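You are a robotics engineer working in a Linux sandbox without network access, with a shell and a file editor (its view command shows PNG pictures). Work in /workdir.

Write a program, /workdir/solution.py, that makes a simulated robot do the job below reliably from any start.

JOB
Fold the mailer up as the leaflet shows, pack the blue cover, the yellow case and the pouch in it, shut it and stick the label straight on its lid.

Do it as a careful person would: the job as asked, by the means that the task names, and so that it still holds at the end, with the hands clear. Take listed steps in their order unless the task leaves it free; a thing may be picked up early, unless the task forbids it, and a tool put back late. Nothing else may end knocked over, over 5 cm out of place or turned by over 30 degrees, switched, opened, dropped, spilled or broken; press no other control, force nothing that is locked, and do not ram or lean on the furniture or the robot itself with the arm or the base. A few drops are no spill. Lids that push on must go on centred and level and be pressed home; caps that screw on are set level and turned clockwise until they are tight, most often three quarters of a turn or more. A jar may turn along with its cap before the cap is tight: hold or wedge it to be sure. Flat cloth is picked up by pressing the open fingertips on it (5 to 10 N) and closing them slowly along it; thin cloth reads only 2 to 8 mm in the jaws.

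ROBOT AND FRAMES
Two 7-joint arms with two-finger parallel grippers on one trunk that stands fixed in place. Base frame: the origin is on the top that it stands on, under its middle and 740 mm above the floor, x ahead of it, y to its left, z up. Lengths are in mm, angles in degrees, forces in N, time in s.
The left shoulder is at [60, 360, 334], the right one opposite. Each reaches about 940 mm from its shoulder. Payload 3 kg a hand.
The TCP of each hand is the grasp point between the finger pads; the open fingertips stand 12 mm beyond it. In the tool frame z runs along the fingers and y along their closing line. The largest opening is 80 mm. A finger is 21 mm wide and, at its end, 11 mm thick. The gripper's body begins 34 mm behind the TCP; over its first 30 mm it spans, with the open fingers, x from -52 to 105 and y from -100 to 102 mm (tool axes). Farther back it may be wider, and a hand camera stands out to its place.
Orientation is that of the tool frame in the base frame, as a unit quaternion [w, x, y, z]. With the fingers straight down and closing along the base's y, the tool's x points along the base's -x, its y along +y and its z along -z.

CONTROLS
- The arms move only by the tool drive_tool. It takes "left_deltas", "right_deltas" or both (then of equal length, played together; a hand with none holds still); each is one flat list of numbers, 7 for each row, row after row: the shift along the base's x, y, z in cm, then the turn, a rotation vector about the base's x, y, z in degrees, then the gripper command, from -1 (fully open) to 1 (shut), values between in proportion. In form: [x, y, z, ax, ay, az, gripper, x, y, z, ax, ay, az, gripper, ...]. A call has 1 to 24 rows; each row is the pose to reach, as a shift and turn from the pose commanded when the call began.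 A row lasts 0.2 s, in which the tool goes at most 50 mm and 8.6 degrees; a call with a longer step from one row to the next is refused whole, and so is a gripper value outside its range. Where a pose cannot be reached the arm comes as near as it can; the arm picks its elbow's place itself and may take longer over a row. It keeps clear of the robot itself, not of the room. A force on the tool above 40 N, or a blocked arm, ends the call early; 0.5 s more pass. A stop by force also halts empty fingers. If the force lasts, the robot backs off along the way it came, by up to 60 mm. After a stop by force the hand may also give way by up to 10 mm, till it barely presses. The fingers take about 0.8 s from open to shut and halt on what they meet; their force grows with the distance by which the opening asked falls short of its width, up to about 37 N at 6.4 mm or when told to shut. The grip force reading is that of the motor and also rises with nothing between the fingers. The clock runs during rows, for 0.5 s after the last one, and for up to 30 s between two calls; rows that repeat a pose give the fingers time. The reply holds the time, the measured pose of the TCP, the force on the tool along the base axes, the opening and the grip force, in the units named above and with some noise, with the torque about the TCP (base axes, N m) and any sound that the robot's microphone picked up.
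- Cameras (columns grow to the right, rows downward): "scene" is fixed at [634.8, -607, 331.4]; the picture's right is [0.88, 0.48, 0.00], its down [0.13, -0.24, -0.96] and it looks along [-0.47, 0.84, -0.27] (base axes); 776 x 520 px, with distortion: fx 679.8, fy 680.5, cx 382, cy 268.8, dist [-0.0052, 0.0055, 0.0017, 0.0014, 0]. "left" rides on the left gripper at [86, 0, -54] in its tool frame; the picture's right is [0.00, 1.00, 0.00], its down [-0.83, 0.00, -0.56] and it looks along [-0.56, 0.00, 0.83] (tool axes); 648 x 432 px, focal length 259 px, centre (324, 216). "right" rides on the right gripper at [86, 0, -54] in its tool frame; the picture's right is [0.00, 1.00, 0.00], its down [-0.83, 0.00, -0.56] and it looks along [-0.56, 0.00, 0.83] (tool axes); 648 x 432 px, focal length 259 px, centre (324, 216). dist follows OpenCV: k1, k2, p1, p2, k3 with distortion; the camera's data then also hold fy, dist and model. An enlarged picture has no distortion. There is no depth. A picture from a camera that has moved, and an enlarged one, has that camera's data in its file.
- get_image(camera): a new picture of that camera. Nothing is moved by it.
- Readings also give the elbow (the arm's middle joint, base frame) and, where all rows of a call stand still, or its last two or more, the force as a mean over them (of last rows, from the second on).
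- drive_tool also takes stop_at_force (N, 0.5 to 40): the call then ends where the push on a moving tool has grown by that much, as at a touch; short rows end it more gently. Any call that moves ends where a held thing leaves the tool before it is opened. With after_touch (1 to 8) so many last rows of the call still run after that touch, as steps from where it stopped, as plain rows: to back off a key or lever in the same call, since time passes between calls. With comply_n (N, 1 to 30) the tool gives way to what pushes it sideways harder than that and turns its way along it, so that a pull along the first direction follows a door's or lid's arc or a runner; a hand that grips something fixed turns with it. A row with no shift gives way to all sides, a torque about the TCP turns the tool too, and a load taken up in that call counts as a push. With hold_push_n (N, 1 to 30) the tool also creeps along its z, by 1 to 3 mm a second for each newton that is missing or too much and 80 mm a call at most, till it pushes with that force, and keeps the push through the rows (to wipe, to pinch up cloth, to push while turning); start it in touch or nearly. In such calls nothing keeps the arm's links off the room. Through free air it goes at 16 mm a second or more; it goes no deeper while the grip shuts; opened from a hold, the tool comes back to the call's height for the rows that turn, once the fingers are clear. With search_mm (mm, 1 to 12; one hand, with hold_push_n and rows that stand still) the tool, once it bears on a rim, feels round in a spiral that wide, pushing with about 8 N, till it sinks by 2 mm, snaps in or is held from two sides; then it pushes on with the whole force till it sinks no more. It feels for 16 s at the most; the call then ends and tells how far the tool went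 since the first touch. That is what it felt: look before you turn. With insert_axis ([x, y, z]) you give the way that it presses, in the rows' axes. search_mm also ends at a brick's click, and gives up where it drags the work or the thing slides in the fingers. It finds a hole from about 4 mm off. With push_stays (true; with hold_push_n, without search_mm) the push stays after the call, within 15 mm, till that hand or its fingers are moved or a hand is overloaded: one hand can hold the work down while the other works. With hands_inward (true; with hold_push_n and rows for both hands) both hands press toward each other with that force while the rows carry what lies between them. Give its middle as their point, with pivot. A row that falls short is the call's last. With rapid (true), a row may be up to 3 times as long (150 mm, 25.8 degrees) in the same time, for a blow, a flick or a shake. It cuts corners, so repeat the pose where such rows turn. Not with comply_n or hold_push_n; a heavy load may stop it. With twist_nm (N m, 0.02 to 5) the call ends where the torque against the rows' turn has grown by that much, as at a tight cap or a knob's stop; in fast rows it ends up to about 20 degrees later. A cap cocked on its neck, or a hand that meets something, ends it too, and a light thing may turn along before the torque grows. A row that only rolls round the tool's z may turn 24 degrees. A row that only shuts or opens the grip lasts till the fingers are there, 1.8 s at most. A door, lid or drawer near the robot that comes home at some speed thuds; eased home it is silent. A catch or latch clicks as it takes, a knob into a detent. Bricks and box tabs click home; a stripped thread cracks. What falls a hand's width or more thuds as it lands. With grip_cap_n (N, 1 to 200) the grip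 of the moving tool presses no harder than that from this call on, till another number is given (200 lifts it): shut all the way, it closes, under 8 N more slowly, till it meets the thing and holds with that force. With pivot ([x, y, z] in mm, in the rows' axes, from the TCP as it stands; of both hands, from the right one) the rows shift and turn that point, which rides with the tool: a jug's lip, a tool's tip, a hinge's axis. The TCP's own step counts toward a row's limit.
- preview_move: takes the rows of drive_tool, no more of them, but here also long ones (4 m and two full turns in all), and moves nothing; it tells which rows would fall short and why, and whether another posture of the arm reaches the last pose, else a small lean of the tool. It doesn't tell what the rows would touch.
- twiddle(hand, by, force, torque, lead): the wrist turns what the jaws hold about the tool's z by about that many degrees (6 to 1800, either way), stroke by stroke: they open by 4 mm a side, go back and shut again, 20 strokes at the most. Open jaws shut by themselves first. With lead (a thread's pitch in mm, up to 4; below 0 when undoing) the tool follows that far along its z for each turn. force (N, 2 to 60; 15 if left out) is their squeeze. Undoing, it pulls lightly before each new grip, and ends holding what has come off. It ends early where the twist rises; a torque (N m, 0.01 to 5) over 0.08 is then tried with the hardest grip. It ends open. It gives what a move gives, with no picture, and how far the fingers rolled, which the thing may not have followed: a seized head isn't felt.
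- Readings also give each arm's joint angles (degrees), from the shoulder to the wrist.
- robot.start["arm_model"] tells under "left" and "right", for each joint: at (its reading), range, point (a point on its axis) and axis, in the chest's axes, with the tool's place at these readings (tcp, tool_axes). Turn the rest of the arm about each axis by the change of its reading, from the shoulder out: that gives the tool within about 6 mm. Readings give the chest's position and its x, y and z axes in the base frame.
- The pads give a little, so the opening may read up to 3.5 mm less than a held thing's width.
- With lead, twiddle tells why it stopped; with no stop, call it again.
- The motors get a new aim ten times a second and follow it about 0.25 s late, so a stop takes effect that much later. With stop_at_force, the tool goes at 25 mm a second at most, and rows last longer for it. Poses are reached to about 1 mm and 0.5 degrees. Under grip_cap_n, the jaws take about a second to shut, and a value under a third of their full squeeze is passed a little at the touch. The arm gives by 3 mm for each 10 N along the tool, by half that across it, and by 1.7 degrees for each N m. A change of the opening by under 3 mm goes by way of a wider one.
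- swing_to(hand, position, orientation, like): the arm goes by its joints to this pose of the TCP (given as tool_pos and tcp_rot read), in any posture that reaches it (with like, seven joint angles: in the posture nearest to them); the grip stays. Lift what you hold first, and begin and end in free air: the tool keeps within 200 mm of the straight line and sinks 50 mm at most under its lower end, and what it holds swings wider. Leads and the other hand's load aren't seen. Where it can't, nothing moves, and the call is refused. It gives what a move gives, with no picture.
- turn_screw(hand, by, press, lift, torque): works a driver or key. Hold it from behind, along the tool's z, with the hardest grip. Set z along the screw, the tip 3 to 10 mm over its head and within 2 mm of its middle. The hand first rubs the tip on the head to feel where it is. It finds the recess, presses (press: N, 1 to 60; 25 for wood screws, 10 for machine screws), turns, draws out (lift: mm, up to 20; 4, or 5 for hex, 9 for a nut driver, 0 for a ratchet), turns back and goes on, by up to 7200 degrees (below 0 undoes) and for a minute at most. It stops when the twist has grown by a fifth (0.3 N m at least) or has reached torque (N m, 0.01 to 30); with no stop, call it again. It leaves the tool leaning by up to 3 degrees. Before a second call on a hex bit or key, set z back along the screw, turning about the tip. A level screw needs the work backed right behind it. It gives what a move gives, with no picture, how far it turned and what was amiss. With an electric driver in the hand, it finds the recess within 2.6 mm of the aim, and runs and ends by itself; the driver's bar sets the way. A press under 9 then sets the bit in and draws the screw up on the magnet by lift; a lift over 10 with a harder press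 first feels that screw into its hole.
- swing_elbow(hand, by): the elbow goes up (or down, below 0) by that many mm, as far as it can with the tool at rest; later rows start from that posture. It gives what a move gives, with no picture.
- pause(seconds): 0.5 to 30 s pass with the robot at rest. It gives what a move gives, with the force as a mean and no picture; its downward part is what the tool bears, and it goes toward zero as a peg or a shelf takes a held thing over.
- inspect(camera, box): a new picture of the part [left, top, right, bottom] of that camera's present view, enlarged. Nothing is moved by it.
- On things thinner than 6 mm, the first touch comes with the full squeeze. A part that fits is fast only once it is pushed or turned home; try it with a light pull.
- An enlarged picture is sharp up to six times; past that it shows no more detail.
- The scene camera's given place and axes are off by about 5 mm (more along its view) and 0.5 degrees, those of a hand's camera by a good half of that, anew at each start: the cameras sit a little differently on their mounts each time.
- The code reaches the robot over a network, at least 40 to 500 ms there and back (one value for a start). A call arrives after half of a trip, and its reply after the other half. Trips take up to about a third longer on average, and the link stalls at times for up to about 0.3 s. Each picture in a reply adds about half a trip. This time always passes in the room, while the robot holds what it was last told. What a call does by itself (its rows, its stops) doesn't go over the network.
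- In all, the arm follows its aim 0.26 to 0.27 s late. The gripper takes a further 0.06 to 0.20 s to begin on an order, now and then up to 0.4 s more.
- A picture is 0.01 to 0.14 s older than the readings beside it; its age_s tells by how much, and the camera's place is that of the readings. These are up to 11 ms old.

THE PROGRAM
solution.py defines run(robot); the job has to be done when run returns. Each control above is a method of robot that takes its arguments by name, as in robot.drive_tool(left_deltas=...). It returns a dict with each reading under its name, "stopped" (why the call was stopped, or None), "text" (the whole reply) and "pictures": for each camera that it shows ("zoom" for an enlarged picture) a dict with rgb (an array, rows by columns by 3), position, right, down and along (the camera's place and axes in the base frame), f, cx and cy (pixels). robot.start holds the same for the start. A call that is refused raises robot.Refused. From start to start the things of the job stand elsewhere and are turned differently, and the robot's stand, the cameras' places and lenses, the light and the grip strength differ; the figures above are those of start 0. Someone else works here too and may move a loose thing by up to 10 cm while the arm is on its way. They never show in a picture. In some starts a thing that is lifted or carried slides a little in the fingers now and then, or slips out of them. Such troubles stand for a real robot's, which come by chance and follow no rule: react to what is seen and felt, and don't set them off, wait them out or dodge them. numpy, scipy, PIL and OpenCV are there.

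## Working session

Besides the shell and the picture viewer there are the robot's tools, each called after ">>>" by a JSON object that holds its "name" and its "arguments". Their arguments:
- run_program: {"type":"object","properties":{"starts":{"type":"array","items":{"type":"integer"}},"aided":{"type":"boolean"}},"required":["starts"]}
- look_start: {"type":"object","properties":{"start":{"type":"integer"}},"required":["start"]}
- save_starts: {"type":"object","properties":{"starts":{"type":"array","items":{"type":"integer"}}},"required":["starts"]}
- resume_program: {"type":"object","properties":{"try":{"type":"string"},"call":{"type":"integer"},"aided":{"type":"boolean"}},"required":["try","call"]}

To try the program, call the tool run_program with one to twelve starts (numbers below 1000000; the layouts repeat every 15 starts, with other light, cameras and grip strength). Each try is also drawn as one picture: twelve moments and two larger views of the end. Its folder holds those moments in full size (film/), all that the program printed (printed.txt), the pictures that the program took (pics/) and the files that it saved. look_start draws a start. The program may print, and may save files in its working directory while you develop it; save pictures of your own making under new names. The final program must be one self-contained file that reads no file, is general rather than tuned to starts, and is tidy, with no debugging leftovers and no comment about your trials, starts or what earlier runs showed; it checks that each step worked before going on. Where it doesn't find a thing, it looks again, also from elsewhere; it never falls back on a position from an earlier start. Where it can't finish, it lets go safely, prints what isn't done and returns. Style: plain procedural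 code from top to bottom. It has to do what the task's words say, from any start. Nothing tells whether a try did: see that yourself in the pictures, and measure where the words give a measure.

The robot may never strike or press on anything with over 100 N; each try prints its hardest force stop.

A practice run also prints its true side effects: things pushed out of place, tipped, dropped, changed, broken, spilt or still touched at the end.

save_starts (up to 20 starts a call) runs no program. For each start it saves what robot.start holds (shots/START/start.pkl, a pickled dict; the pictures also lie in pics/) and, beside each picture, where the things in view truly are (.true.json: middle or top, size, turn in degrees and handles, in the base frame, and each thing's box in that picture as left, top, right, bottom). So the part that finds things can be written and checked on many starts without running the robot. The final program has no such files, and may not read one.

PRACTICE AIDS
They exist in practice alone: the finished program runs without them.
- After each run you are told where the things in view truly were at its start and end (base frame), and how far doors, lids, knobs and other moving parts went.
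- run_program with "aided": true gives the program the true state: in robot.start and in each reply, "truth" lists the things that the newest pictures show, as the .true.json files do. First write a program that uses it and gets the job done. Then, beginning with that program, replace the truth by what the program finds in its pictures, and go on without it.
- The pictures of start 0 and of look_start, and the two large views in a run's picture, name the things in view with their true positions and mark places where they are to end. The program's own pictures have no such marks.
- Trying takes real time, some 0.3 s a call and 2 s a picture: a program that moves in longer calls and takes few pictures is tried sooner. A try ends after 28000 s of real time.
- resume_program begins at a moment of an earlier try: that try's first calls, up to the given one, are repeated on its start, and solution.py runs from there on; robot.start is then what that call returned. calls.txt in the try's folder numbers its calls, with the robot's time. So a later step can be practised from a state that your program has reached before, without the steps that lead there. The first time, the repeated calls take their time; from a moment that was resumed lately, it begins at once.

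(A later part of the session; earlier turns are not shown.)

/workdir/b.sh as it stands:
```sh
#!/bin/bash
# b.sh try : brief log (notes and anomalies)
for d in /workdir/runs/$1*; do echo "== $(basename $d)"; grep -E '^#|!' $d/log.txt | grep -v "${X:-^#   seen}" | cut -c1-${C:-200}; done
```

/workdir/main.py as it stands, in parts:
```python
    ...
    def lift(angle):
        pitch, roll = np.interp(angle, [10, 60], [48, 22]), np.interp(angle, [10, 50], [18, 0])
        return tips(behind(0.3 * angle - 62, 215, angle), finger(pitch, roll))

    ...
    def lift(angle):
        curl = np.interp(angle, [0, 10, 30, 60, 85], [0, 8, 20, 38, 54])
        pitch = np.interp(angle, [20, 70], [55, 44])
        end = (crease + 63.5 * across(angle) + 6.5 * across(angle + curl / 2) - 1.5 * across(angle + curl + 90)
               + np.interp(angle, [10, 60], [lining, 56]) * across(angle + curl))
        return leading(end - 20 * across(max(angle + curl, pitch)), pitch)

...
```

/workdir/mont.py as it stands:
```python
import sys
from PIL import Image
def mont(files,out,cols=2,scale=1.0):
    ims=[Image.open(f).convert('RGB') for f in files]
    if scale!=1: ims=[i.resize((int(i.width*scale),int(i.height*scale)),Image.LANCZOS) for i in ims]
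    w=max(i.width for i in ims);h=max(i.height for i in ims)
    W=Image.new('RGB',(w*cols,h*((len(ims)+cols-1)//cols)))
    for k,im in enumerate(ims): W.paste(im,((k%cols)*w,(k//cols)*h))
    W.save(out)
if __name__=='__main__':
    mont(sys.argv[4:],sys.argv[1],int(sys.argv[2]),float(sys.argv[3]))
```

>>> {"name": "run_program", "arguments": {"starts": [0,2,5,8,12,14], "aided": true}}

```text
start 0: the program ran to its end; ended at 786 s after 336 calls; force stops 0; side effects: none; picture: runs/062_start0/film.png
truly, at the start (base frame, mm): mailer middle [231.0, 250.0, 2.0], turned 97.0 degrees; blue cover middle [275.0, -148.0, 14.0], turned -94.0 degrees; mailer inside top [227.0, 249.0, 3.0], turned 97.0 degrees; yellow case middle [198.0, -143.0, 14.0], turned -94.0 degrees; pouch middle [126.0, -138.0, 14.0], turned -94.0 degrees; label middle [174.0, 623.0, 75.0], turned 103.0 degrees; mailer right front ear middle [303.0, 391.0, 2.0], turned to -0.0 degrees (shut 90.0, open 0.0); mailer right inner wall middle [205.0, 457.0, 2.0], turned to 0.0 degrees (shut 90.0, open 0.0); mailer right wall top middle [209.0, 423.0, 2.0], turned to 0.0 degrees (shut 90.0, open 0.0); label feeder middle [137.0, 615.0, 38.0], turned 103.0 degrees; mailer right outer wall middle [214.0, 389.0, 2.0], turned to -0.0 degrees (shut 90.0, open 0.0); mailer left front ear middle [336.0, 131.0, 2.0], turned to -0.0 degrees (shut 90.0, open 0.0); mailer front wall middle [321.0, 261.0, 2.0], turned to 0.0 degrees (shut 90.0, open 0.0); mailer right back ear middle [126.0, 369.0, 2.0], turned to 0.0 degrees (shut 90.0, open 0.0); mailer left wall top middle [253.0, 76.0, 2.0], turned to 0.0 degrees (shut 90.0, open 0.0); mailer left inner wall middle [257.0, 42.0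, 2.0], turned to 0.0 degrees (shut 90.0, open 0.0)
truly, at the end (base frame, mm): mailer middle [297.0, 49.0, 2.0], turned -28.0 degrees; label middle [321.0, 47.0, 64.0], turned -29.0 degrees; label feeder middle [137.0, 615.0, 38.0], turned 103.0 degrees
truly, parts that move: mailer right front ear turns from 90 (shut) to 0 (open) degrees: -0 at the start, -0 to 149 on the way, 89.7 at the end; mailer right inner wall turns from 90 (shut) to 0 (open) degrees: 0 at the start, 0 to 109.9 on the way, 91.5 at the end; mailer right wall top turns from 90 (shut) to 0 (open) degrees: 0 at the start, 0 to 91.4 on the way, 87.9 at the end; mailer right outer wall turns from 90 (shut) to 0 (open) degrees: -0 at the start, -0.1 to 90.4 on the way, 89.6 at the end; mailer left front ear turns from 90 (shut) to 0 (open) degrees: -0 at the start, -0 to 148.1 on the way, 89.5 at the end; mailer front wall turns from 90 (shut) to 0 (open) degrees: 0 at the start, -0.5 to 89.9 on the way, 83.9 at the end; mailer right back ear turns from 90 (shut) to 0 (open) degrees: 0 at the start, -10.4 to 133.1 on the way, 89.5 at the end; mailer left wall top turns from 90 (shut) to 0 (open) degrees: 0 at the start, 0 to 83.8 on the way, 82.5 at the end

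start 2: the program ran to its end; ended at 22 s after 19 calls; force stops 0; side effects: none; picture: runs/062_start2/film.png
truly, at the start (base frame, mm): mailer middle [275.0, 225.0, 2.0], turned 102.0 degrees; blue cover middle [180.0, -182.0, 14.0], turned 89.0 degrees; mailer inside top [271.0, 224.0, 3.0], turned 102.0 degrees; yellow case middle [257.0, -183.0, 14.0], turned 89.0 degrees; pouch middle [330.0, -184.0, 14.0], turned 89.0 degrees; label middle [286.0, 633.0, 75.0], turned 123.0 degrees; mailer right front ear middle [334.0, 372.0, 2.0], turned to -0.0 degrees (shut 90.0, open 0.0); mailer front wall middle [363.0, 244.0, 2.0], turned to 0.0 degrees (shut 90.0, open 0.0); mailer right outer wall middle [245.0, 362.0, 2.0], turned to -0.0 degrees (shut 90.0, open 0.0); mailer right wall top middle [238.0, 396.0, 2.0], turned to 0.0 degrees (shut 90.0, open 0.0); label feeder middle [254.0, 612.0, 38.0], turned 123.0 degrees; mailer right inner wall middle [230.0, 429.0, 2.0], turned to 0.0 degrees (shut 90.0, open 0.0)
truly, at the end (base frame, mm): mailer middle [275.0, 225.0, 2.0], turned 102.0 degrees; blue cover middle [180.0, -182.0, 14.0], turned 89.0 degrees; mailer inside top [271.0, 224.0, 3.0], turned 102.0 degrees; yellow case middle [257.0, -183.0, 14.0], turned 89.0 degrees; pouch middle [330.0, -184.0, 14.0], turned 89.0 degrees; label middle [286.0, 633.0, 75.0], turned 123.0 degrees; mailer left back ear middle [215.0, 78.0, 2.0], turned to 0.0 degrees (shut 90.0, open 0.0); mailer left wall top middle [312.0, 54.0, 2.0], turned to 0.0 degrees (shut 90.0, open 0.0); mailer left outer wall middle [304.0, 88.0, 2.0], turned to -0.0 degrees (shut 90.0, open 0.0); mailer left inner wall middle [319.0, 20.0, 2.0], turned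 to 0.0 degrees (shut 90.0, open 0.0); mailer left lid wing middle [124.0, 69.0, 2.0], turned to 0.0 degrees (shut 90.0, open 0.0); mailer left front ear middle [390.0, 116.0, 2.0], turned to -0.0 degrees (shut 90.0, open 0.0); mailer back wall middle [186.0, 206.0, 2.0], turned to -0.0 degrees (shut 90.0, open 0.0); label feeder middle [254.0, 612.0, 38.0], turned 123.0 degrees; mailer lid middle [99.0, 187.0, 2.0], turned to -0.0 degrees (shut 90.0, open 0.0); mailer front wall middle [363.0, 244.0, 2.0], turned to 0.0 degrees (shut 90.0, open 0.0)
truly, parts that move: mailer right front ear turns from 90 (shut) to 0 (open) degrees: -0 at the start, -0 to -0 on the way, -0 at the end; mailer front wall turns from 90 (shut) to 0 (open) degrees: 0 at the start, 0 to 0 on the way, 0 at the end; mailer right outer wall turns from 90 (shut) to 0 (open) degrees: -0 at the start, -0 to -0 on the way, -0 at the end; mailer right wall top turns from 90 (shut) to 0 (open) degrees: 0 at the start, 0 to 0 on the way, 0 at the end; mailer right inner wall turns from 90 (shut) to 0 (open) degrees: 0 at the start, 0 to 0 on the way, 0 at the end; mailer right back ear turns from 90 (shut) to 0 (open) degrees: 0 at the start, 0 to 0 on the way, 0 at the end; mailer back wall turns from 90 (shut) to 0 (open) degrees: -0 at the start, -0 to -0 on the way, -0 at the end; mailer left front ear turns from 90 (shut) to 0 (open) degrees: -0 at the start, -0 to -0 on the way, -0 at the end

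start 5: the program ran to its end; ended at 534 s after 243 calls; force stops 0; side effects: none; picture: runs/062_start5/film.png
truly, at the start (base frame, mm): mailer middle [220.0, 238.0, 2.0], turned 102.0 degrees; blue cover middle [107.0, -162.0, 14.0], turned 90.0 degrees; mailer inside top [217.0, 237.0, 3.0], turned 102.0 degrees; yellow case middle [184.0, -163.0, 14.0], turned 90.0 degrees; pouch middle [257.0, -163.0, 14.0], turned 90.0 degrees; label middle [231.0, 586.0, 75.0], turned 60.0 degrees; mailer right front ear middle [280.0, 385.0, 2.0], turned to -0.0 degrees (shut 90.0, open 0.0); label feeder middle [198.0, 605.0, 38.0], turned 60.0 degrees; mailer right inner wall middle [176.0, 442.0, 2.0], turned to 0.0 degrees (shut 90.0, open 0.0); mailer right wall top middle [183.0, 409.0, 2.0], turned to 0.0 degrees (shut 90.0, open 0.0); mailer right outer wall middle [191.0, 375.0, 2.0], turned to -0.0 degrees (shut 90.0, open 0.0); mailer front wall middle [309.0, 257.0, 2.0], turned to 0.0 degrees (shut 90.0, open 0.0); mailer right back ear middle [105.0, 347.0, 2.0], turned to 0.0 degrees (shut 90.0, open 0.0); mailer left front ear middle [336.0, 129.0, 2.0], turned to -0.0 degrees (shut 90.0, open 0.0); mailer back wall middle [132.0, 219.0, 2.0], turned to -0.0 degrees (shut 90.0, open 0.0)
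truly, at the end (base frame, mm): mailer middle [305.0, 122.0, 2.0], turned -5.0 degrees; yellow case middle [305.0, 117.0, 27.0], turned -6.0 degrees; pouch middle [244.0, -88.0, 17.0], turned 45.0 degrees; label middle [231.0, 586.0, 75.0], turned 60.0 degrees; mailer front wall middle [299.0, 60.0, 33.0], turned to 83.6 degrees (shut 90.0, open 0.0); mailer left wall top middle [200.0, 132.0, 65.0], turned to 81.2 degrees (shut 90.0, open 0.0); mailer left inner wall middle [204.0, 131.0, 35.0], turned to 98.1 degrees (shut 90.0, open 0.0); order tray middle [179.0, -163.0, 6.0], turned 90.0 degrees; mailer left outer wall middle [197.0, 132.0, 33.0], turned to 89.6 degrees (shut 90.0, open 0.0); mailer right front ear middle [406.0, 76.0, 34.0], turned to 89.6 degrees (shut 90.0, open 0.0); mailer right wall top middle [410.0, 112.0, 65.0], turned to 84.7 degrees (shut 90.0, open 0.0); mailer left lid wing middle [214.0, 194.0, 127.0], turned to 89.9 degrees (shut 90.0, open 0.0); mailer left back ear middle [204.0, 167.0, 34.0], turned to 89.5 degrees (shut 90.0, open 0.0); mailer right outer wall middle [413.0, 111.0, 33.0], turned to 89.5 degrees (shut 90.0, open 0.0); mailer lid middle [313.0, 206.0, 118.0], turned to -15.9 degrees (shut 90.0, open 0.0); mailer back wall middle [311.0, 183.0, 33.0], turned to 85.0 degrees (shut 90.0, open 0.0)
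truly, parts that move: mailer right front ear turns from 90 (shut) to 0 (open) degrees: -0 at the start, -0 to 146.5 on the way, 89.6 at the end; mailer right inner wall turns from 90 (shut) to 0 (open) degrees: 0 at the start, 0 to 108.7 on the way, 94.6 at the end; mailer right wall top turns from 90 (shut) to 0 (open) degrees: 0 at the start, 0 to 90.3 on the way, 84.7 at the end; mailer right outer wall turns from 90 (shut) to 0 (open) degrees: -0 at the start, -0 to 90.3 on the way, 89.5 at the end; mailer front wall turns from 90 (shut) to 0 (open) degrees: 0 at the start, -0.2 to 90.8 on the way, 83.6 at the end; mailer right back ear turns from 90 (shut) to 0 (open) degrees: 0 at the start, -9.4 to 134 on the way, 89.5 at the end; mailer left front ear turns from 90 (shut) to 0 (open) degrees: -0 at the start, -0 to 146.8 on the way, 89.5 at the end; mailer back wall turns from 90 (shut) to 0 (open) degrees: -0 at the start, -0 to 139.4 on the way, 85 at the end

start 8: the program ran to its end; ended at 668 s after 335 calls; force stops 0; side effects: none; picture: runs/062_start8/film.png
truly, at the start (base frame, mm): mailer middle [242.0, 245.0, 2.0], turned 103.0 degrees; blue cover middle [115.0, -142.0, 14.0], turned 95.0 degrees; mailer inside top [238.0, 244.0, 3.0], turned 103.0 degrees; yellow case middle [192.0, -134.0, 14.0], turned 95.0 degrees; pouch middle [264.0, -128.0, 14.0], turned 95.0 degrees; label middle [148.0, 624.0, 75.0], turned 63.0 degrees; mailer left front ear middle [358.0, 136.0, 2.0], turned to -0.0 degrees (shut 90.0, open 0.0); mailer right front ear middle [300.0, 392.0, 2.0], turned to -0.0 degrees (shut 90.0, open 0.0); mailer front wall middle [330.0, 264.0, 2.0], turned to -0.0 degrees (shut 90.0, open 0.0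); mailer right outer wall middle [211.0, 381.0, 2.0], turned to -0.0 degrees (shut 90.0, open 0.0); mailer right wall top middle [204.0, 415.0, 2.0], turned to 0.0 degrees (shut 90.0, open 0.0); mailer right inner wall middle [196.0, 449.0, 2.0], turned to 0.0 degrees (shut 90.0, open 0.0); mailer left inner wall middle [288.0, 41.0, 2.0], turned to 0.0 degrees (shut 90.0, open 0.0); mailer left wall top middle [281.0, 74.0, 2.0], turned to 0.0 degrees (shut 90.0, open 0.0); mailer left outer wall middle [273.0, 108.0, 2.0], turned to -0.0 degrees (shut 90.0, open 0.0); mailer right back ear middle [126.0, 353.0, 2.0], turned to 0.0 degrees (shut 90.0, open 0.0)
truly, at the end (base frame, mm): mailer middle [303.0, 53.0, 2.0], turned -31.0 degrees; label middle [326.0, 47.0, 64.0], turned -30.0 degrees; label feeder middle [115.0, 641.0, 38.0], turned 63.0 degrees
truly, parts that move: mailer left front ear turns from 90 (shut) to 0 (open) degrees: -0 at the start, -0 to 147.6 on the way, 89.6 at the end; mailer right front ear turns from 90 (shut) to 0 (open) degrees: -0 at the start, -0 to 148.3 on the way, 89.9 at the end; mailer front wall turns from 90 (shut) to 0 (open) degrees: -0 at the start, -0.3 to 90 on the way, 83.6 at the end; mailer right outer wall turns from 90 (shut) to 0 (open) degrees: -0 at the start, -0.2 to 90.4 on the way, 89.6 at the end; mailer right wall top turns from 90 (shut) to 0 (open) degrees: 0 at the start, 0 to 90.3 on the way, 84.6 at the end; mailer right inner wall turns from 90 (shut) to 0 (open) degrees: 0 at the start, 0 to 109.9 on the way, 94.7 at the end; mailer left inner wall turns from 90 (shut) to 0 (open) degrees: 0 at the start, -1.6 to 123.2 on the way, 98.9 at the end; mailer left wall top turns from 90 (shut) to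 0 (open) degrees: 0 at the start, -1.6 to 82.2 on the way, 80.4 at the end

start 12: the program ran to its end; ended at 484 s after 235 calls; force stops 0; side effects: none; picture: runs/062_start12/film.png
truly, at the start (base frame, mm): mailer middle [209.0, 259.0, 2.0], turned 81.0 degrees; blue cover middle [170.0, -76.0, 14.0], turned -1.0 degrees; mailer inside top [205.0, 259.0, 3.0], turned 81.0 degrees; yellow case middle [168.0, -153.0, 14.0], turned -1.0 degrees; pouch middle [167.0, -226.0, 14.0], turned -1.0 degrees; label middle [222.0, 616.0, 75.0], turned 68.0 degrees; mailer right front ear middle [318.0, 374.0, 2.0], turned to -0.0 degrees (shut 90.0, open 0.0); mailer right inner wall middle [243.0, 465.0, 2.0], turned to 0.0 degrees (shut 90.0, open 0.0); mailer right wall top middle [237.0, 431.0, 2.0], turned to 0.0 degrees (shut 90.0, open 0.0); mailer right outer wall middle [232.0, 397.0, 2.0], turned to -0.0 degrees (shut 90.0, open 0.0); mailer front wall middle [298.0, 244.0, 2.0], turned to 0.0 degrees (shut 90.0, open 0.0); label feeder middle [187.0, 631.0, 38.0], turned 68.0 degrees; mailer right back ear middle [142.0, 402.0, 2.0], turned to 0.0 degrees (shut 90.0, open 0.0); mailer left front ear middle [276.0, 115.0, 2.0], turned to -0.0 degrees (shut 90.0, open 0.0); mailer back wall middle [120.0, 273.0, 2.0], turned to -0.0 degrees (shut 90.0, open 0.0)
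truly, at the end (base frame, mm): mailer middle [303.0, 120.0, 2.0], turned -5.0 degrees; yellow case middle [302.0, 116.0, 27.0], turned -6.0 degrees; pouch middle [167.0, -226.0, 14.0], turned -1.0 degrees; label middle [222.0, 616.0, 75.0], turned 68.0 degrees; order tray middle [168.0, -148.0, 6.0], turned -1.0 degrees; yellow t-shirt middle [-56.0, -149.0, 37.0]; mailer front wall middle [297.0, 58.0, 33.0], turned to 83.9 degrees (shut 90.0, open 0.0); mailer left wall top middle [198.0, 130.0, 65.0], turned to 81.3 degrees (shut 90.0, open 0.0); mailer left inner wall middle [202.0, 130.0, 35.0], turned to 98.0 degrees (shut 90.0, open 0.0); mailer left outer wall middle [195.0, 131.0, 33.0], turned to 89.6 degrees (shut 90.0, open 0.0); mailer right front ear middle [404.0, 74.0, 34.0], turned to 89.5 degrees (shut 90.0, open 0.0); mailer left back ear middle [202.0, 165.0, 34.0], turned to 89.5 degrees (shut 90.0, open 0.0); mailer right wall top middle [408.0, 110.0, 65.0], turned to 88.3 degrees (shut 90.0, open 0.0); mailer left lid wing middle [213.0, 192.0, 127.0], turned to 91.2 degrees (shut 90.0, open 0.0); mailer right outer wall middle [411.0, 110.0, 33.0], turned to 89.5 degrees (shut 90.0, open 0.0); mailer back wall middle [309.0, 182.0, 33.0], turned to 85.5 degrees (shut 90.0, open 0.0)
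truly, parts that move: mailer right front ear turns from 90 (shut) to 0 (open) degrees: -0 at the start, -0 to 148.4 on the way, 89.5 at the end; mailer right inner wall turns from 90 (shut) to 0 (open) degrees: 0 at the start, 0 to 109.7 on the way, 91 at the end; mailer right wall top turns from 90 (shut) to 0 (open) degrees: 0 at the start, 0 to 92.2 on the way, 88.3 at the end; mailer right outer wall turns from 90 (shut) to 0 (open) degrees: -0 at the start, -0.1 to 90 on the way, 89.5 at the end; mailer front wall turns from 90 (shut) to 0 (open) degrees: 0 at the start, -0.3 to 89.6 on the way, 83.9 at the end; mailer right back ear turns from 90 (shut) to 0 (open) degrees: 0 at the start, -10.6 to 136.4 on the way, 89.5 at the end; mailer left front ear turns from 90 (shut) to 0 (open) degrees: -0 at the start, -0 to 147.1 on the way, 89.5 at the end; mailer back wall turns from 90 (shut) to 0 (open) degrees: -0 at the start, -0 to 140 on the way, 85.5 at the end

start 14: the program ran to its end; ended at 564 s after 244 calls; force stops 0; side effects: order pink is still touched; picture: runs/062_start14/film.png
truly, at the start (base frame, mm): mailer middle [244.0, 265.0, 2.0], turned 83.0 degrees; blue cover middle [178.0, -57.0, 14.0], turned -1.0 degrees; mailer inside top [240.0, 265.0, 3.0], turned 83.0 degrees; yellow case middle [176.0, -134.0, 14.0], turned -1.0 degrees; pouch middle [175.0, -207.0, 14.0], turned -1.0 degrees; label middle [182.0, 613.0, 75.0], turned 68.0 degrees; mailer right wall top middle [265.0, 438.0, 2.0], turned to 0.0 degrees (shut 90.0, open 0.0); mailer right inner wall middle [269.0, 472.0, 2.0], turned to 0.0 degrees (shut 90.0, open 0.0); mailer right front ear middle [348.0, 384.0, 2.0], turned to -0.0 degrees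 (shut 90.0, open 0.0); mailer right outer wall middle [261.0, 404.0, 2.0], turned to -0.0 degrees (shut 90.0, open 0.0); mailer right back ear middle [171.0, 406.0, 2.0], turned to 0.0 degrees (shut 90.0, open 0.0); mailer front wall middle [334.0, 254.0, 2.0], turned to -0.0 degrees (shut 90.0, open 0.0); label feeder middle [147.0, 627.0, 38.0], turned 68.0 degrees; mailer left front ear middle [317.0, 124.0, 2.0], turned to -0.0 degrees (shut 90.0, open 0.0); mailer back wall middle [154.0, 276.0, 2.0], turned to -0.0 degrees (shut 90.0, open 0.0); mailer right lid wing middle [80.0, 406.0, 2.0], turned to 0.0 degrees (shut 90.0, open 0.0)
truly, at the end (base frame, mm): mailer middle [304.0, 122.0, 2.0], turned -4.0 degrees; yellow case middle [304.0, 117.0, 27.0], turned -4.0 degrees; pouch middle [174.0, -208.0, 53.0], turned 0.0 degrees; order tray middle [176.0, -129.0, 6.0], turned -1.0 degrees; yellow t-shirt middle [-56.0, -149.0, 37.0]; mailer front wall middle [300.0, 60.0, 33.0], turned to 83.8 degrees (shut 90.0, open 0.0); mailer left wall top middle [199.0, 130.0, 65.0], turned to 80.9 degrees (shut 90.0, open 0.0); mailer left inner wall middle [203.0, 130.0, 35.0], turned to 98.3 degrees (shut 90.0, open 0.0); mailer left outer wall middle [196.0, 130.0, 33.0], turned to 89.6 degrees (shut 90.0, open 0.0); mailer right front ear middle [407.0, 79.0, 34.0], turned to 89.5 degrees (shut 90.0, open 0.0); mailer left back ear middle [202.0, 165.0, 34.0], turned to 89.5 degrees (shut 90.0, open 0.0); mailer right wall top middle [409.0, 115.0, 65.0], turned to 86.2 degrees (shut 90.0, open 0.0); mailer right outer wall middle [413.0, 114.0, 33.0], turned to 89.5 degrees (shut 90.0, open 0.0); mailer left lid wing middle [212.0, 192.0, 127.0], turned to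 90.0 degrees (shut 90.0, open 0.0); mailer back wall middle [309.0, 184.0, 33.0], turned to 85.9 degrees (shut 90.0, open 0.0); mailer lid middle [311.0, 206.0, 118.0], turned to -16.6 degrees (shut 90.0, open 0.0)
truly, parts that move: mailer right wall top turns from 90 (shut) to 0 (open) degrees: 0 at the start, 0 to 92.2 on the way, 86.2 at the end; mailer right inner wall turns from 90 (shut) to 0 (open) degrees: 0 at the start, 0 to 108.2 on the way, 93.1 at the end; mailer right front ear turns from 90 (shut) to 0 (open) degrees: -0 at the start, -0 to 148.1 on the way, 89.5 at the end; mailer right outer wall turns from 90 (shut) to 0 (open) degrees: -0 at the start, -0.1 to 90.4 on the way, 89.5 at the end; mailer right back ear turns from 90 (shut) to 0 (open) degrees: 0 at the start, -11.2 to 140.3 on the way, 89.5 at the end; mailer front wall turns from 90 (shut) to 0 (open) degrees: -0 at the start, -0.2 to 89.8 on the way, 83.8 at the end; mailer left front ear turns from 90 (shut) to 0 (open) degrees: -0 at the start, -0 to 149.9 on the way, 89.5 at the end; mailer back wall turns from 90 (shut) to 0 (open) degrees: -0 at the start, -0.1 to 140.3 on the way, 85.9 at the end
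```

```bash
cd /workdir && X='^#   seen\|^# done' C=230 ./b.sh 062; for s in 0 8; do grep '^# done' runs/062_start$s/log.txt | tail -5 | cut -c1-250; done
```

```text
== 062_start0
[106 t271] roll_wall:611 |l F-0,-0,5 |R 325,140,30 F-4,-5,28 w9.9 !heard click, click   M310,244,96 f89 b83 lfe90 lbe90 lw90 lr81 ll99
[148 t385] roll_wall:611 |L 350,230,31 F-3,1,27 w9.6 !heard click, click   M264,159,58 f83 lfe89 lw89 lr83 ll96 rfe89 rbe89 rw89 rr88 rl92
== 062_start12
[106 t235] roll_wall:611 |R 326,141,30 F-3,-6,28 w9.8 !heard click, click   M309,244,96 f89 b83 lfe90 lbe90 lw90 lr80 ll99
[147 t333] roll_wall:611 |L 351,230,31 F-3,0,28 w9.6 !heard click, click   M265,160,58 f84 lfe89 lw89 lr81 ll97 rfe89 rbe89 rw89 rr88 rl92
[234 t483] pack:708 |L 169,-215,119 F-0,0,-0 w69.6 !REACH q37,33,43,118,-34,42,-73 left hand out of reach, approached as far as the arm can: row 8 (row 8: the arm would meet the other arm; short by 15.0    M303,120,-5 f83 lbe89 lw
# FAILED pack_pouch from 230 RuntimeError('the left hand cannot reach its place') 
== 062_start14
[106 t265] roll_wall:611 |R 326,142,30 F-4,-6,28 w10.5 !heard click, click   M310,245,95 f89 b83 lfe90 lbe90 lw90 lr80 ll99
[148 t375] roll_wall:611 |L 352,230,32 F1,1,4 w10.3 (left tool) !heard click, click   M265,161,58 f84 lfe89 lw89 lr81 ll98 rfe89 rbe89 rw89 rr81 rl97
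[236 t554] pack:708 |L 174,-200,115 F0,0,-0 w69.7 !REACH q33,33,46,121,-36,41,-76 left hand out of reach, approached as far as the arm can: row 8 (row 8: the arm would meet the robot's body; short by 7.   M304,122,-4 f83 lbe89 lwg
[243 t563] pack:720 |L 182,-208,64 F-0,0,0 w41.4 !REACH q38,40,40,117,-42,38,-73 left hand out of reach, approached as far as the arm can: row 1 (row 1: the arm would meet the robot's body; short by 26   M304,122,-4 f83 lbe89 lw89
# FAILED pack_pouch from 232 RuntimeError('the left hand cannot reach its place') 
== 062_start2
# FAILED survey from 0 KeyError('order tray') 
    S['ask']=(name,a if name!='find_layout' else (),k); t=time.process_time(); r=f(*a,**k); t=time.process_time()-t
== 062_start5
[105 t251] roll_wall:611 |l F-1,0,8 |R 324,142,30 F-4,-5,28 w10.1 !heard click, click   M309,245,95 f89 b83 lfe90 lbe90 lw90 lr80 ll99
[148 t359] roll_wall:611 |L 350,230,30 F-3,-0,28 w9.5 !heard click, click   M265,160,58 f83 lfe89 lw89 lr81 ll97 rfe89 rbe89 rw89 rr83 rl96
[241 t533] pack:720 |L 253,-33,146 F-0,0,0 w0.2 (left tool) !heard thud   M305,122,-5 f83 l-15 lbe89 lwg89 lw89 lr81 ll98 rfe89 rw89 rr84 rl94
# REFUSED drive_tool pack:720 row 1 steps farther than a row can; nothing moved
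# FAILED pack_pouch from 230 Refused('row 1 steps farther than a row can; nothing moved') 
== 062_start8
[99 t226] roll_wall:611 |R 324,141,30 F-3,-6,28 w10.8 !heard click, click   M309,244,96 f89 b83 lfe90 lbe90 lw90 lr80 ll99
[143 t330] roll_wall:611 |L 350,230,31 F-3,2,28 w10.0 !heard click, click   M264,160,57 f83 lfe89 lw89 lr81 ll98 rfe89 rbe89 rw89 rr85 rl94
# done crease_tuck from 248 t638 M302,125,-5 f83 b90 l8 t60 lfe89 lbe89 lwg90 lw89 lr82 ll96 rwg91 rr88  blu(1,-7,11 y0 t0) yel(-0,-6,27 y1 t0) pou(-1,-4,43 y-1 t0)
# done shut_lid from 264 t676 M302,122,-6 b90 l91 lfe89 lwg90 lw89 lr82 ll96 rbe89 rwg91 rw89 rr87 rl91  blu(2,-7,11 y1 t0) yel(1,-6,27 y1 t0) pou(-0,-5,43 y0 t0)
# done take_label from 279 t705 M302,122,-6 
# done lay_label from 293 t735 M295,50,-28 f83 b90 l91 t87 lfe89 lwg90 lw89 lr82 ll96 rfe89 rwg91 rw89 rr87 rl91  lab(23,11,64 y-1 t2)
# done press_label from 308 t786 M297,49,-28  lab(22,10,64 y-1 t2)
# done crease_tuck from 247 t547 M307,127,-6 f83 l7 t59 lfe89 lbe89 lwg91 lw89 lr80 ll98 rwg90 rr84  blu(-0,-5,11 y0 t0) yel(3,-6,27 y0 t0) pou(0,-3,43 y1 t0)
# done shut_lid from 263 t580 M306,124,-6 b91 l91 lfe89 lwg91 lw89 lr80 ll98 rwg90 rw89 rr84 rl94  blu(-0,-5,11 y-1 t0) yel(3,-6,27 y-1 t0) pou(0,-4,43 y-1 t0)
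# done take_label from 278 t603  b91 
# done lay_label from 292 t628 M303,53,-30 f83 b91 l91 t88 lfe89 lwg91 lw89 lr80 ll98 rfe89 rwg90 rw89 rr84 rl94  lab(22,7,64 y0 t2)
# done press_label from 307 t668 M303,53,-31  lab(23,7,64 y1 t2)
```

View /workdir/runs/062_start0/film.png

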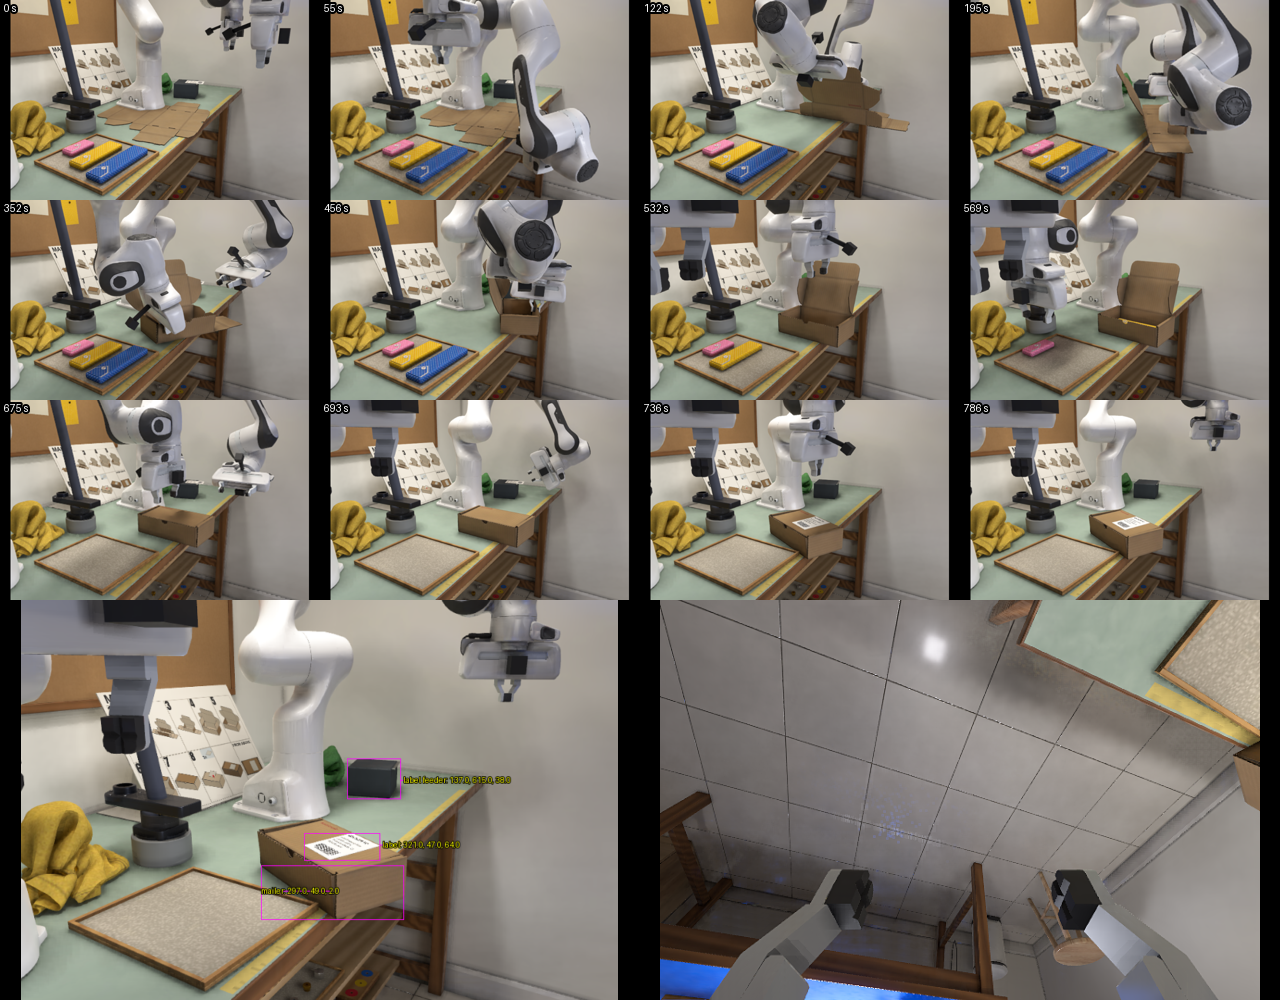

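```bash
cd /workdir
for s in 0 8; do grep -E 'lay_label|take_label' runs/062_start$s/log.txt | cut -c1-110; done; grep -E '^\[(23[0-9]|24[0-9]) ' runs/062_start5/log.txt | cut -c1-110; ls runs/062_start0/pics | grep png | tr '\n' ' '
```

```text
[280 t680] take_label:816 |R 283,11,260 F1,1,-1 w80.1   M302,122,-6 f83 b90 l91 t87 lr82 rfe89 rbe89 rwg91 rw8
[281 t683] take_label:817 swing |R 450,-480,300 F0,-1,1 w80.1 q-12,-22,-5,147,-2,56,-35   M302,122,-6 f83 b90 
[282 t684] take_label:819 |L 450,283,129 F0,1,0 w29.9   M302,122,-6 f83 b90 l91 t87 lbe89 rfe89 rbe89 rwg91 rw
[283 t689] take_label:820 swing |L 302,653,191 F1,0,-1 w29.9 q-59,19,22,122,-26,99,-101   M302,122,-6
[286 t692] take_label:822 |L 258,642,111 F-0,0,0 w29.9   M302,122,-6
[289 t695] take_label:825 |L 253,642,82 F-0,0,-0 w29.9   M302,122,-6
[290 t697] take_label:826 |L 215,632,82 F-0,0,0 w29.9   M302,122,-6
[291 t699] take_label:827 |L 215,632,90 F0,-2,9 w0.2   M302,122,-6
[292 t702] take_label:828 |L 235,637,127 F0,1,0 w0.2   M302,122,-6
[293 t705] take_label:829 |L 273,646,172 F-0,-1,-0 w0.2   M302,122,-6
# done take_label from 279 t705 M302,122,-6 
[294 t710] lay_label:839 |L 399,134,209 F0,0,0 w0.1   M302,122,-6 f83 b90 l91 t87 lwg90 lw89 lr82 ll96 rfe89 r
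[295 t713] lay_label:839 |L 319,73,180 F0,-0,-0 w0.1   M302,122,-6 f83 b90 l91 t87 lfe89 lwg90 lr82 ll96 rfe89
[300 t718] lay_label:844 |L 322,104,131 F0,-0,-1 w0.1   M302,122,-6 f83 b90 l91 t87 lfe89 lwg90 lw89 lr82 ll96
[301 t723] lay_label:845 |L 321,88,84 F-0,0,0 w0.3   M303,120,-6 f83 b90 l91 t87 lfe89 lwg90 lw89 lr82 ll96 rf
[302 t726] lay_label:847 |L 321,88,88 F-0,0,1 w16.6   M302,119,-6 f83 b90 l91 t87 lfe89 lwg90 lw89 lr82 ll96 r
[303 t729] lay_label:848 |L 316,56,89 F-0,1,0 w16.6   M304,90,-15 f83 b90 l91 t87 lfe89 lwg90 lr82 ll96 rfe89 
[304 t731] lay_label:849 |L 315,37,130 F1,-0,-1 w16.3   M297,50,-30 tilt2 f83 b90 l91 t87 lwg90 lw89 lr82 ll96
[305 t733] lay_label:850 |L 316,37,220 F-0,-0,-0 w16.0   M295,50,-28 f83 b90 l91 t87 lfe89 lwg90 lr82 ll96 rfe
[306 t735] lay_label:851 |L 334,47,220 F0,-0,-0 w0.0   M295,50,-28 f83 b90 l91 t87 lwg90 lw89 lr82 ll96 rfe89 
# done lay_label from 293 t735 M295,50,-28 f83 b90 l91 t87 lfe89 lwg90 lw89 lr82 ll96 rfe89 rwg91 rw89 rr87 rl
[279 t582] take_label:816 |R 286,13,260 F0,-0,0 w79.6   M306,124,-6 f83 b91 l91 t88 lfe89 lr80 rfe89 rwg90 rw8
[280 t585] take_label:817 swing |R 450,-480,300 F0,-1,-1 w79.6 q-12,-22,-5,147,-2,56,-35   M306,124,-6 f83 b91
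[281 t587] take_label:819 |L 457,284,130 F-0,1,1 w29.5   M306,124,-6 f83 b91 l91 t88 lbe89 lwg91 rfe89 rwg90 r
[282 t591] take_label:820 swing |L 266,564,191 F-1,0,-1 w29.5 q-32,-3,12,152,-39,82,-112   M306,124,-6 b91 lbe
[285 t593] take_label:822 |L 225,584,111 F1,-0,0 w29.5    b91
[288 t594] take_label:825 |L 221,587,82 F0,0,-0 w29.5    b91
[289 t596] take_label:826 |L 185,605,82 F0,0,-0 w29.5    b91
[290 t598] take_label:827 |L 183,606,89 F-4,3,6 w0.1    b91
[291 t601] take_label:828 |L 203,597,126 F0,1,-0 w0.1    b91
[292 t603] take_label:829 |L 240,578,172 F-0,-1,-0 w0.1    b91
# done take_label from 278 t603  b91 
[293 t609] lay_label:839 |L 380,104,203 F-0,1,-0 w0.1    f83 b91 l91 t88 lfe89 lwg91 lw89 lr80 ll98 rfe89 rwg9
[294 t610] lay_label:839 |L 322,74,181 F0,0,0 w0.1    f83 b91 l91 t88 lfe89 lwg91 lw89 lr80 ll98 rfe89 rwg90 r
[299 t614] lay_label:844 |L 326,106,131 F0,0,-0 w0.1   M306,124,-6 f83 b91 l91 t88 lfe89 lwg91 lw89 lr80 ll98 
[300 t618] lay_label:845 |L 325,90,84 F0,0,0 w0.1   M306,123,-7 f83 b91 l91 t88 lfe89 lwg91 lw89 lr80 ll98 rfe
[301 t620] lay_label:847 |L 324,90,89 F-1,0,1 w16.2   M306,122,-7 f83 b91 l91 t88 lfe89 lwg91 lw89 lr80 ll98 r
[302 t623] lay_label:848 |L 321,59,88 F-1,0,-0 w16.2   M309,94,-16 f83 b91 l91 t88 lfe89 lwg91 lw89 lr80 ll98 
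[303 t625] lay_label:849 |L 319,37,130 F0,0,-1 w16.3   M304,53,-31 tilt3 f83 b91 l91 t88 lwg91 lw89 lr80 ll98 
[304 t626] lay_label:850 |L 319,39,220 F-1,-0,-1 w16.3   M303,53,-30 f83 b91 l91 t88 lfe89 lwg91 lr80 ll98 rfe
[305 t628] lay_label:851 |L 339,50,220 F-1,0,-0 w0.1   M303,53,-30 f83 b91 l91 t88 lwg91 lw89 lr80 ll98 rfe89 
# done lay_label from 292 t628 M303,53,-30 f83 b91 l91 t88 lfe89 lwg91 lw89 lr80 ll98 rfe89 rwg90 rw89 rr84 rl
[231 t520] pack:705 |L 198,-123,219 F0,0,0 w69.9   M305,122,-5 f83 lfe89 lbe89 lwg89 lw89 lr81 ll98 rfe89
[234 t522] pack:708 |L 257,-163,109 F-0,1,-0 w69.9   M305,122,-5 f83 lbe89 lw89 lr81 ll98 rfe89 rbe89 rw89 rr8
[237 t525] pack:711 |L 257,-155,64 F0,-0,0 w69.9   M305,122,-5 f83 lbe89 lw89 lr81 ll98 rfe89 rbe89 rw89 rr84 
[238 t526] pack:712 |L 257,-155,24 F-0,0,0 w69.9   M305,122,-5 f83 lbe89 lw89 lr81 ll98 rfe89 rbe89 rw89 rr84 
[239 t528] pack:713 |L 257,-155,24 F-0,0,-0 w41.1   M305,122,-5 f83 lbe89 lw89 lr81 ll98 rfe89 rbe89 rw89 rr84
[240 t530] pack:714 |L 257,-156,54 F1,-0,1 w41.1   M305,122,-5 f83 lbe89 lw89 lr81 ll98 rfe89 rbe89 rw89 rr84 
[241 t533] pack:720 |L 253,-33,146 F-0,0,0 w0.2 (left tool) !heard thud   M305,122,-5 f83 l-15 lbe89 lwg89 lw8
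000_left.png 000_right.png 000_scene.png 003_left.png 004_scene.png 006_left.png 007_scene.png 012_right.png 013_scene.png 016_right.png 017_scene.png 019_right.png 020_scene.png 028_right.png 029_scene.png 038_right.png 039_scene.png 046_right.png 047_scene.png 067_right.png 069_scene.png 093_right.png 094_scene.png 113_right.png 114_scene.png 136_right.png 137_scene.png 148_left.png 149_scene.png 166_left.png 167_scene.png 183_left.png 184_scene.png 188_left.png 189_scene.png 198_left.png 199_scene.png 210_right.png 211_scene.png 219_right.png 220_scene.png 227_left.png 228_scene.png 230_left.png 231_scene.png 233_left.png 234_scene.png 240_left.png 241_scene.png 245_left.png 246_scene.png 248_left.png 249_scene.png 251_left.png 252_scene.png 258_left.png 259_scene.png 263_left.png 264_scene.png 266_left.png 267_scene.png 269_left.png 270_scene.png 276_left.png 277_scene.png 281_left.png 282_scene.png 285_right.png 286_scene.png 298_right.png 299_scene.png 314_right.png 315_scene.png 320_left.png 321_scene.png 323_left.png 324_scene.png 332_left.png 333_scene.png 334_left.png 335_scene.png 343_left.png 344_scene.png 371_left.png 372_scene.png 
```

```bash
cd /workdir
f=$(ls runs/062_start0/pics/*.png | grep -v scene | grep -v 000_); python3 mont.py /tmp/a.png 4 0.6 $(echo "$f" | head -20); python3 mont.py /tmp/b.png 4 0.6 $(echo "$f" | tail -n +21)
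```

```text
(no output)
```

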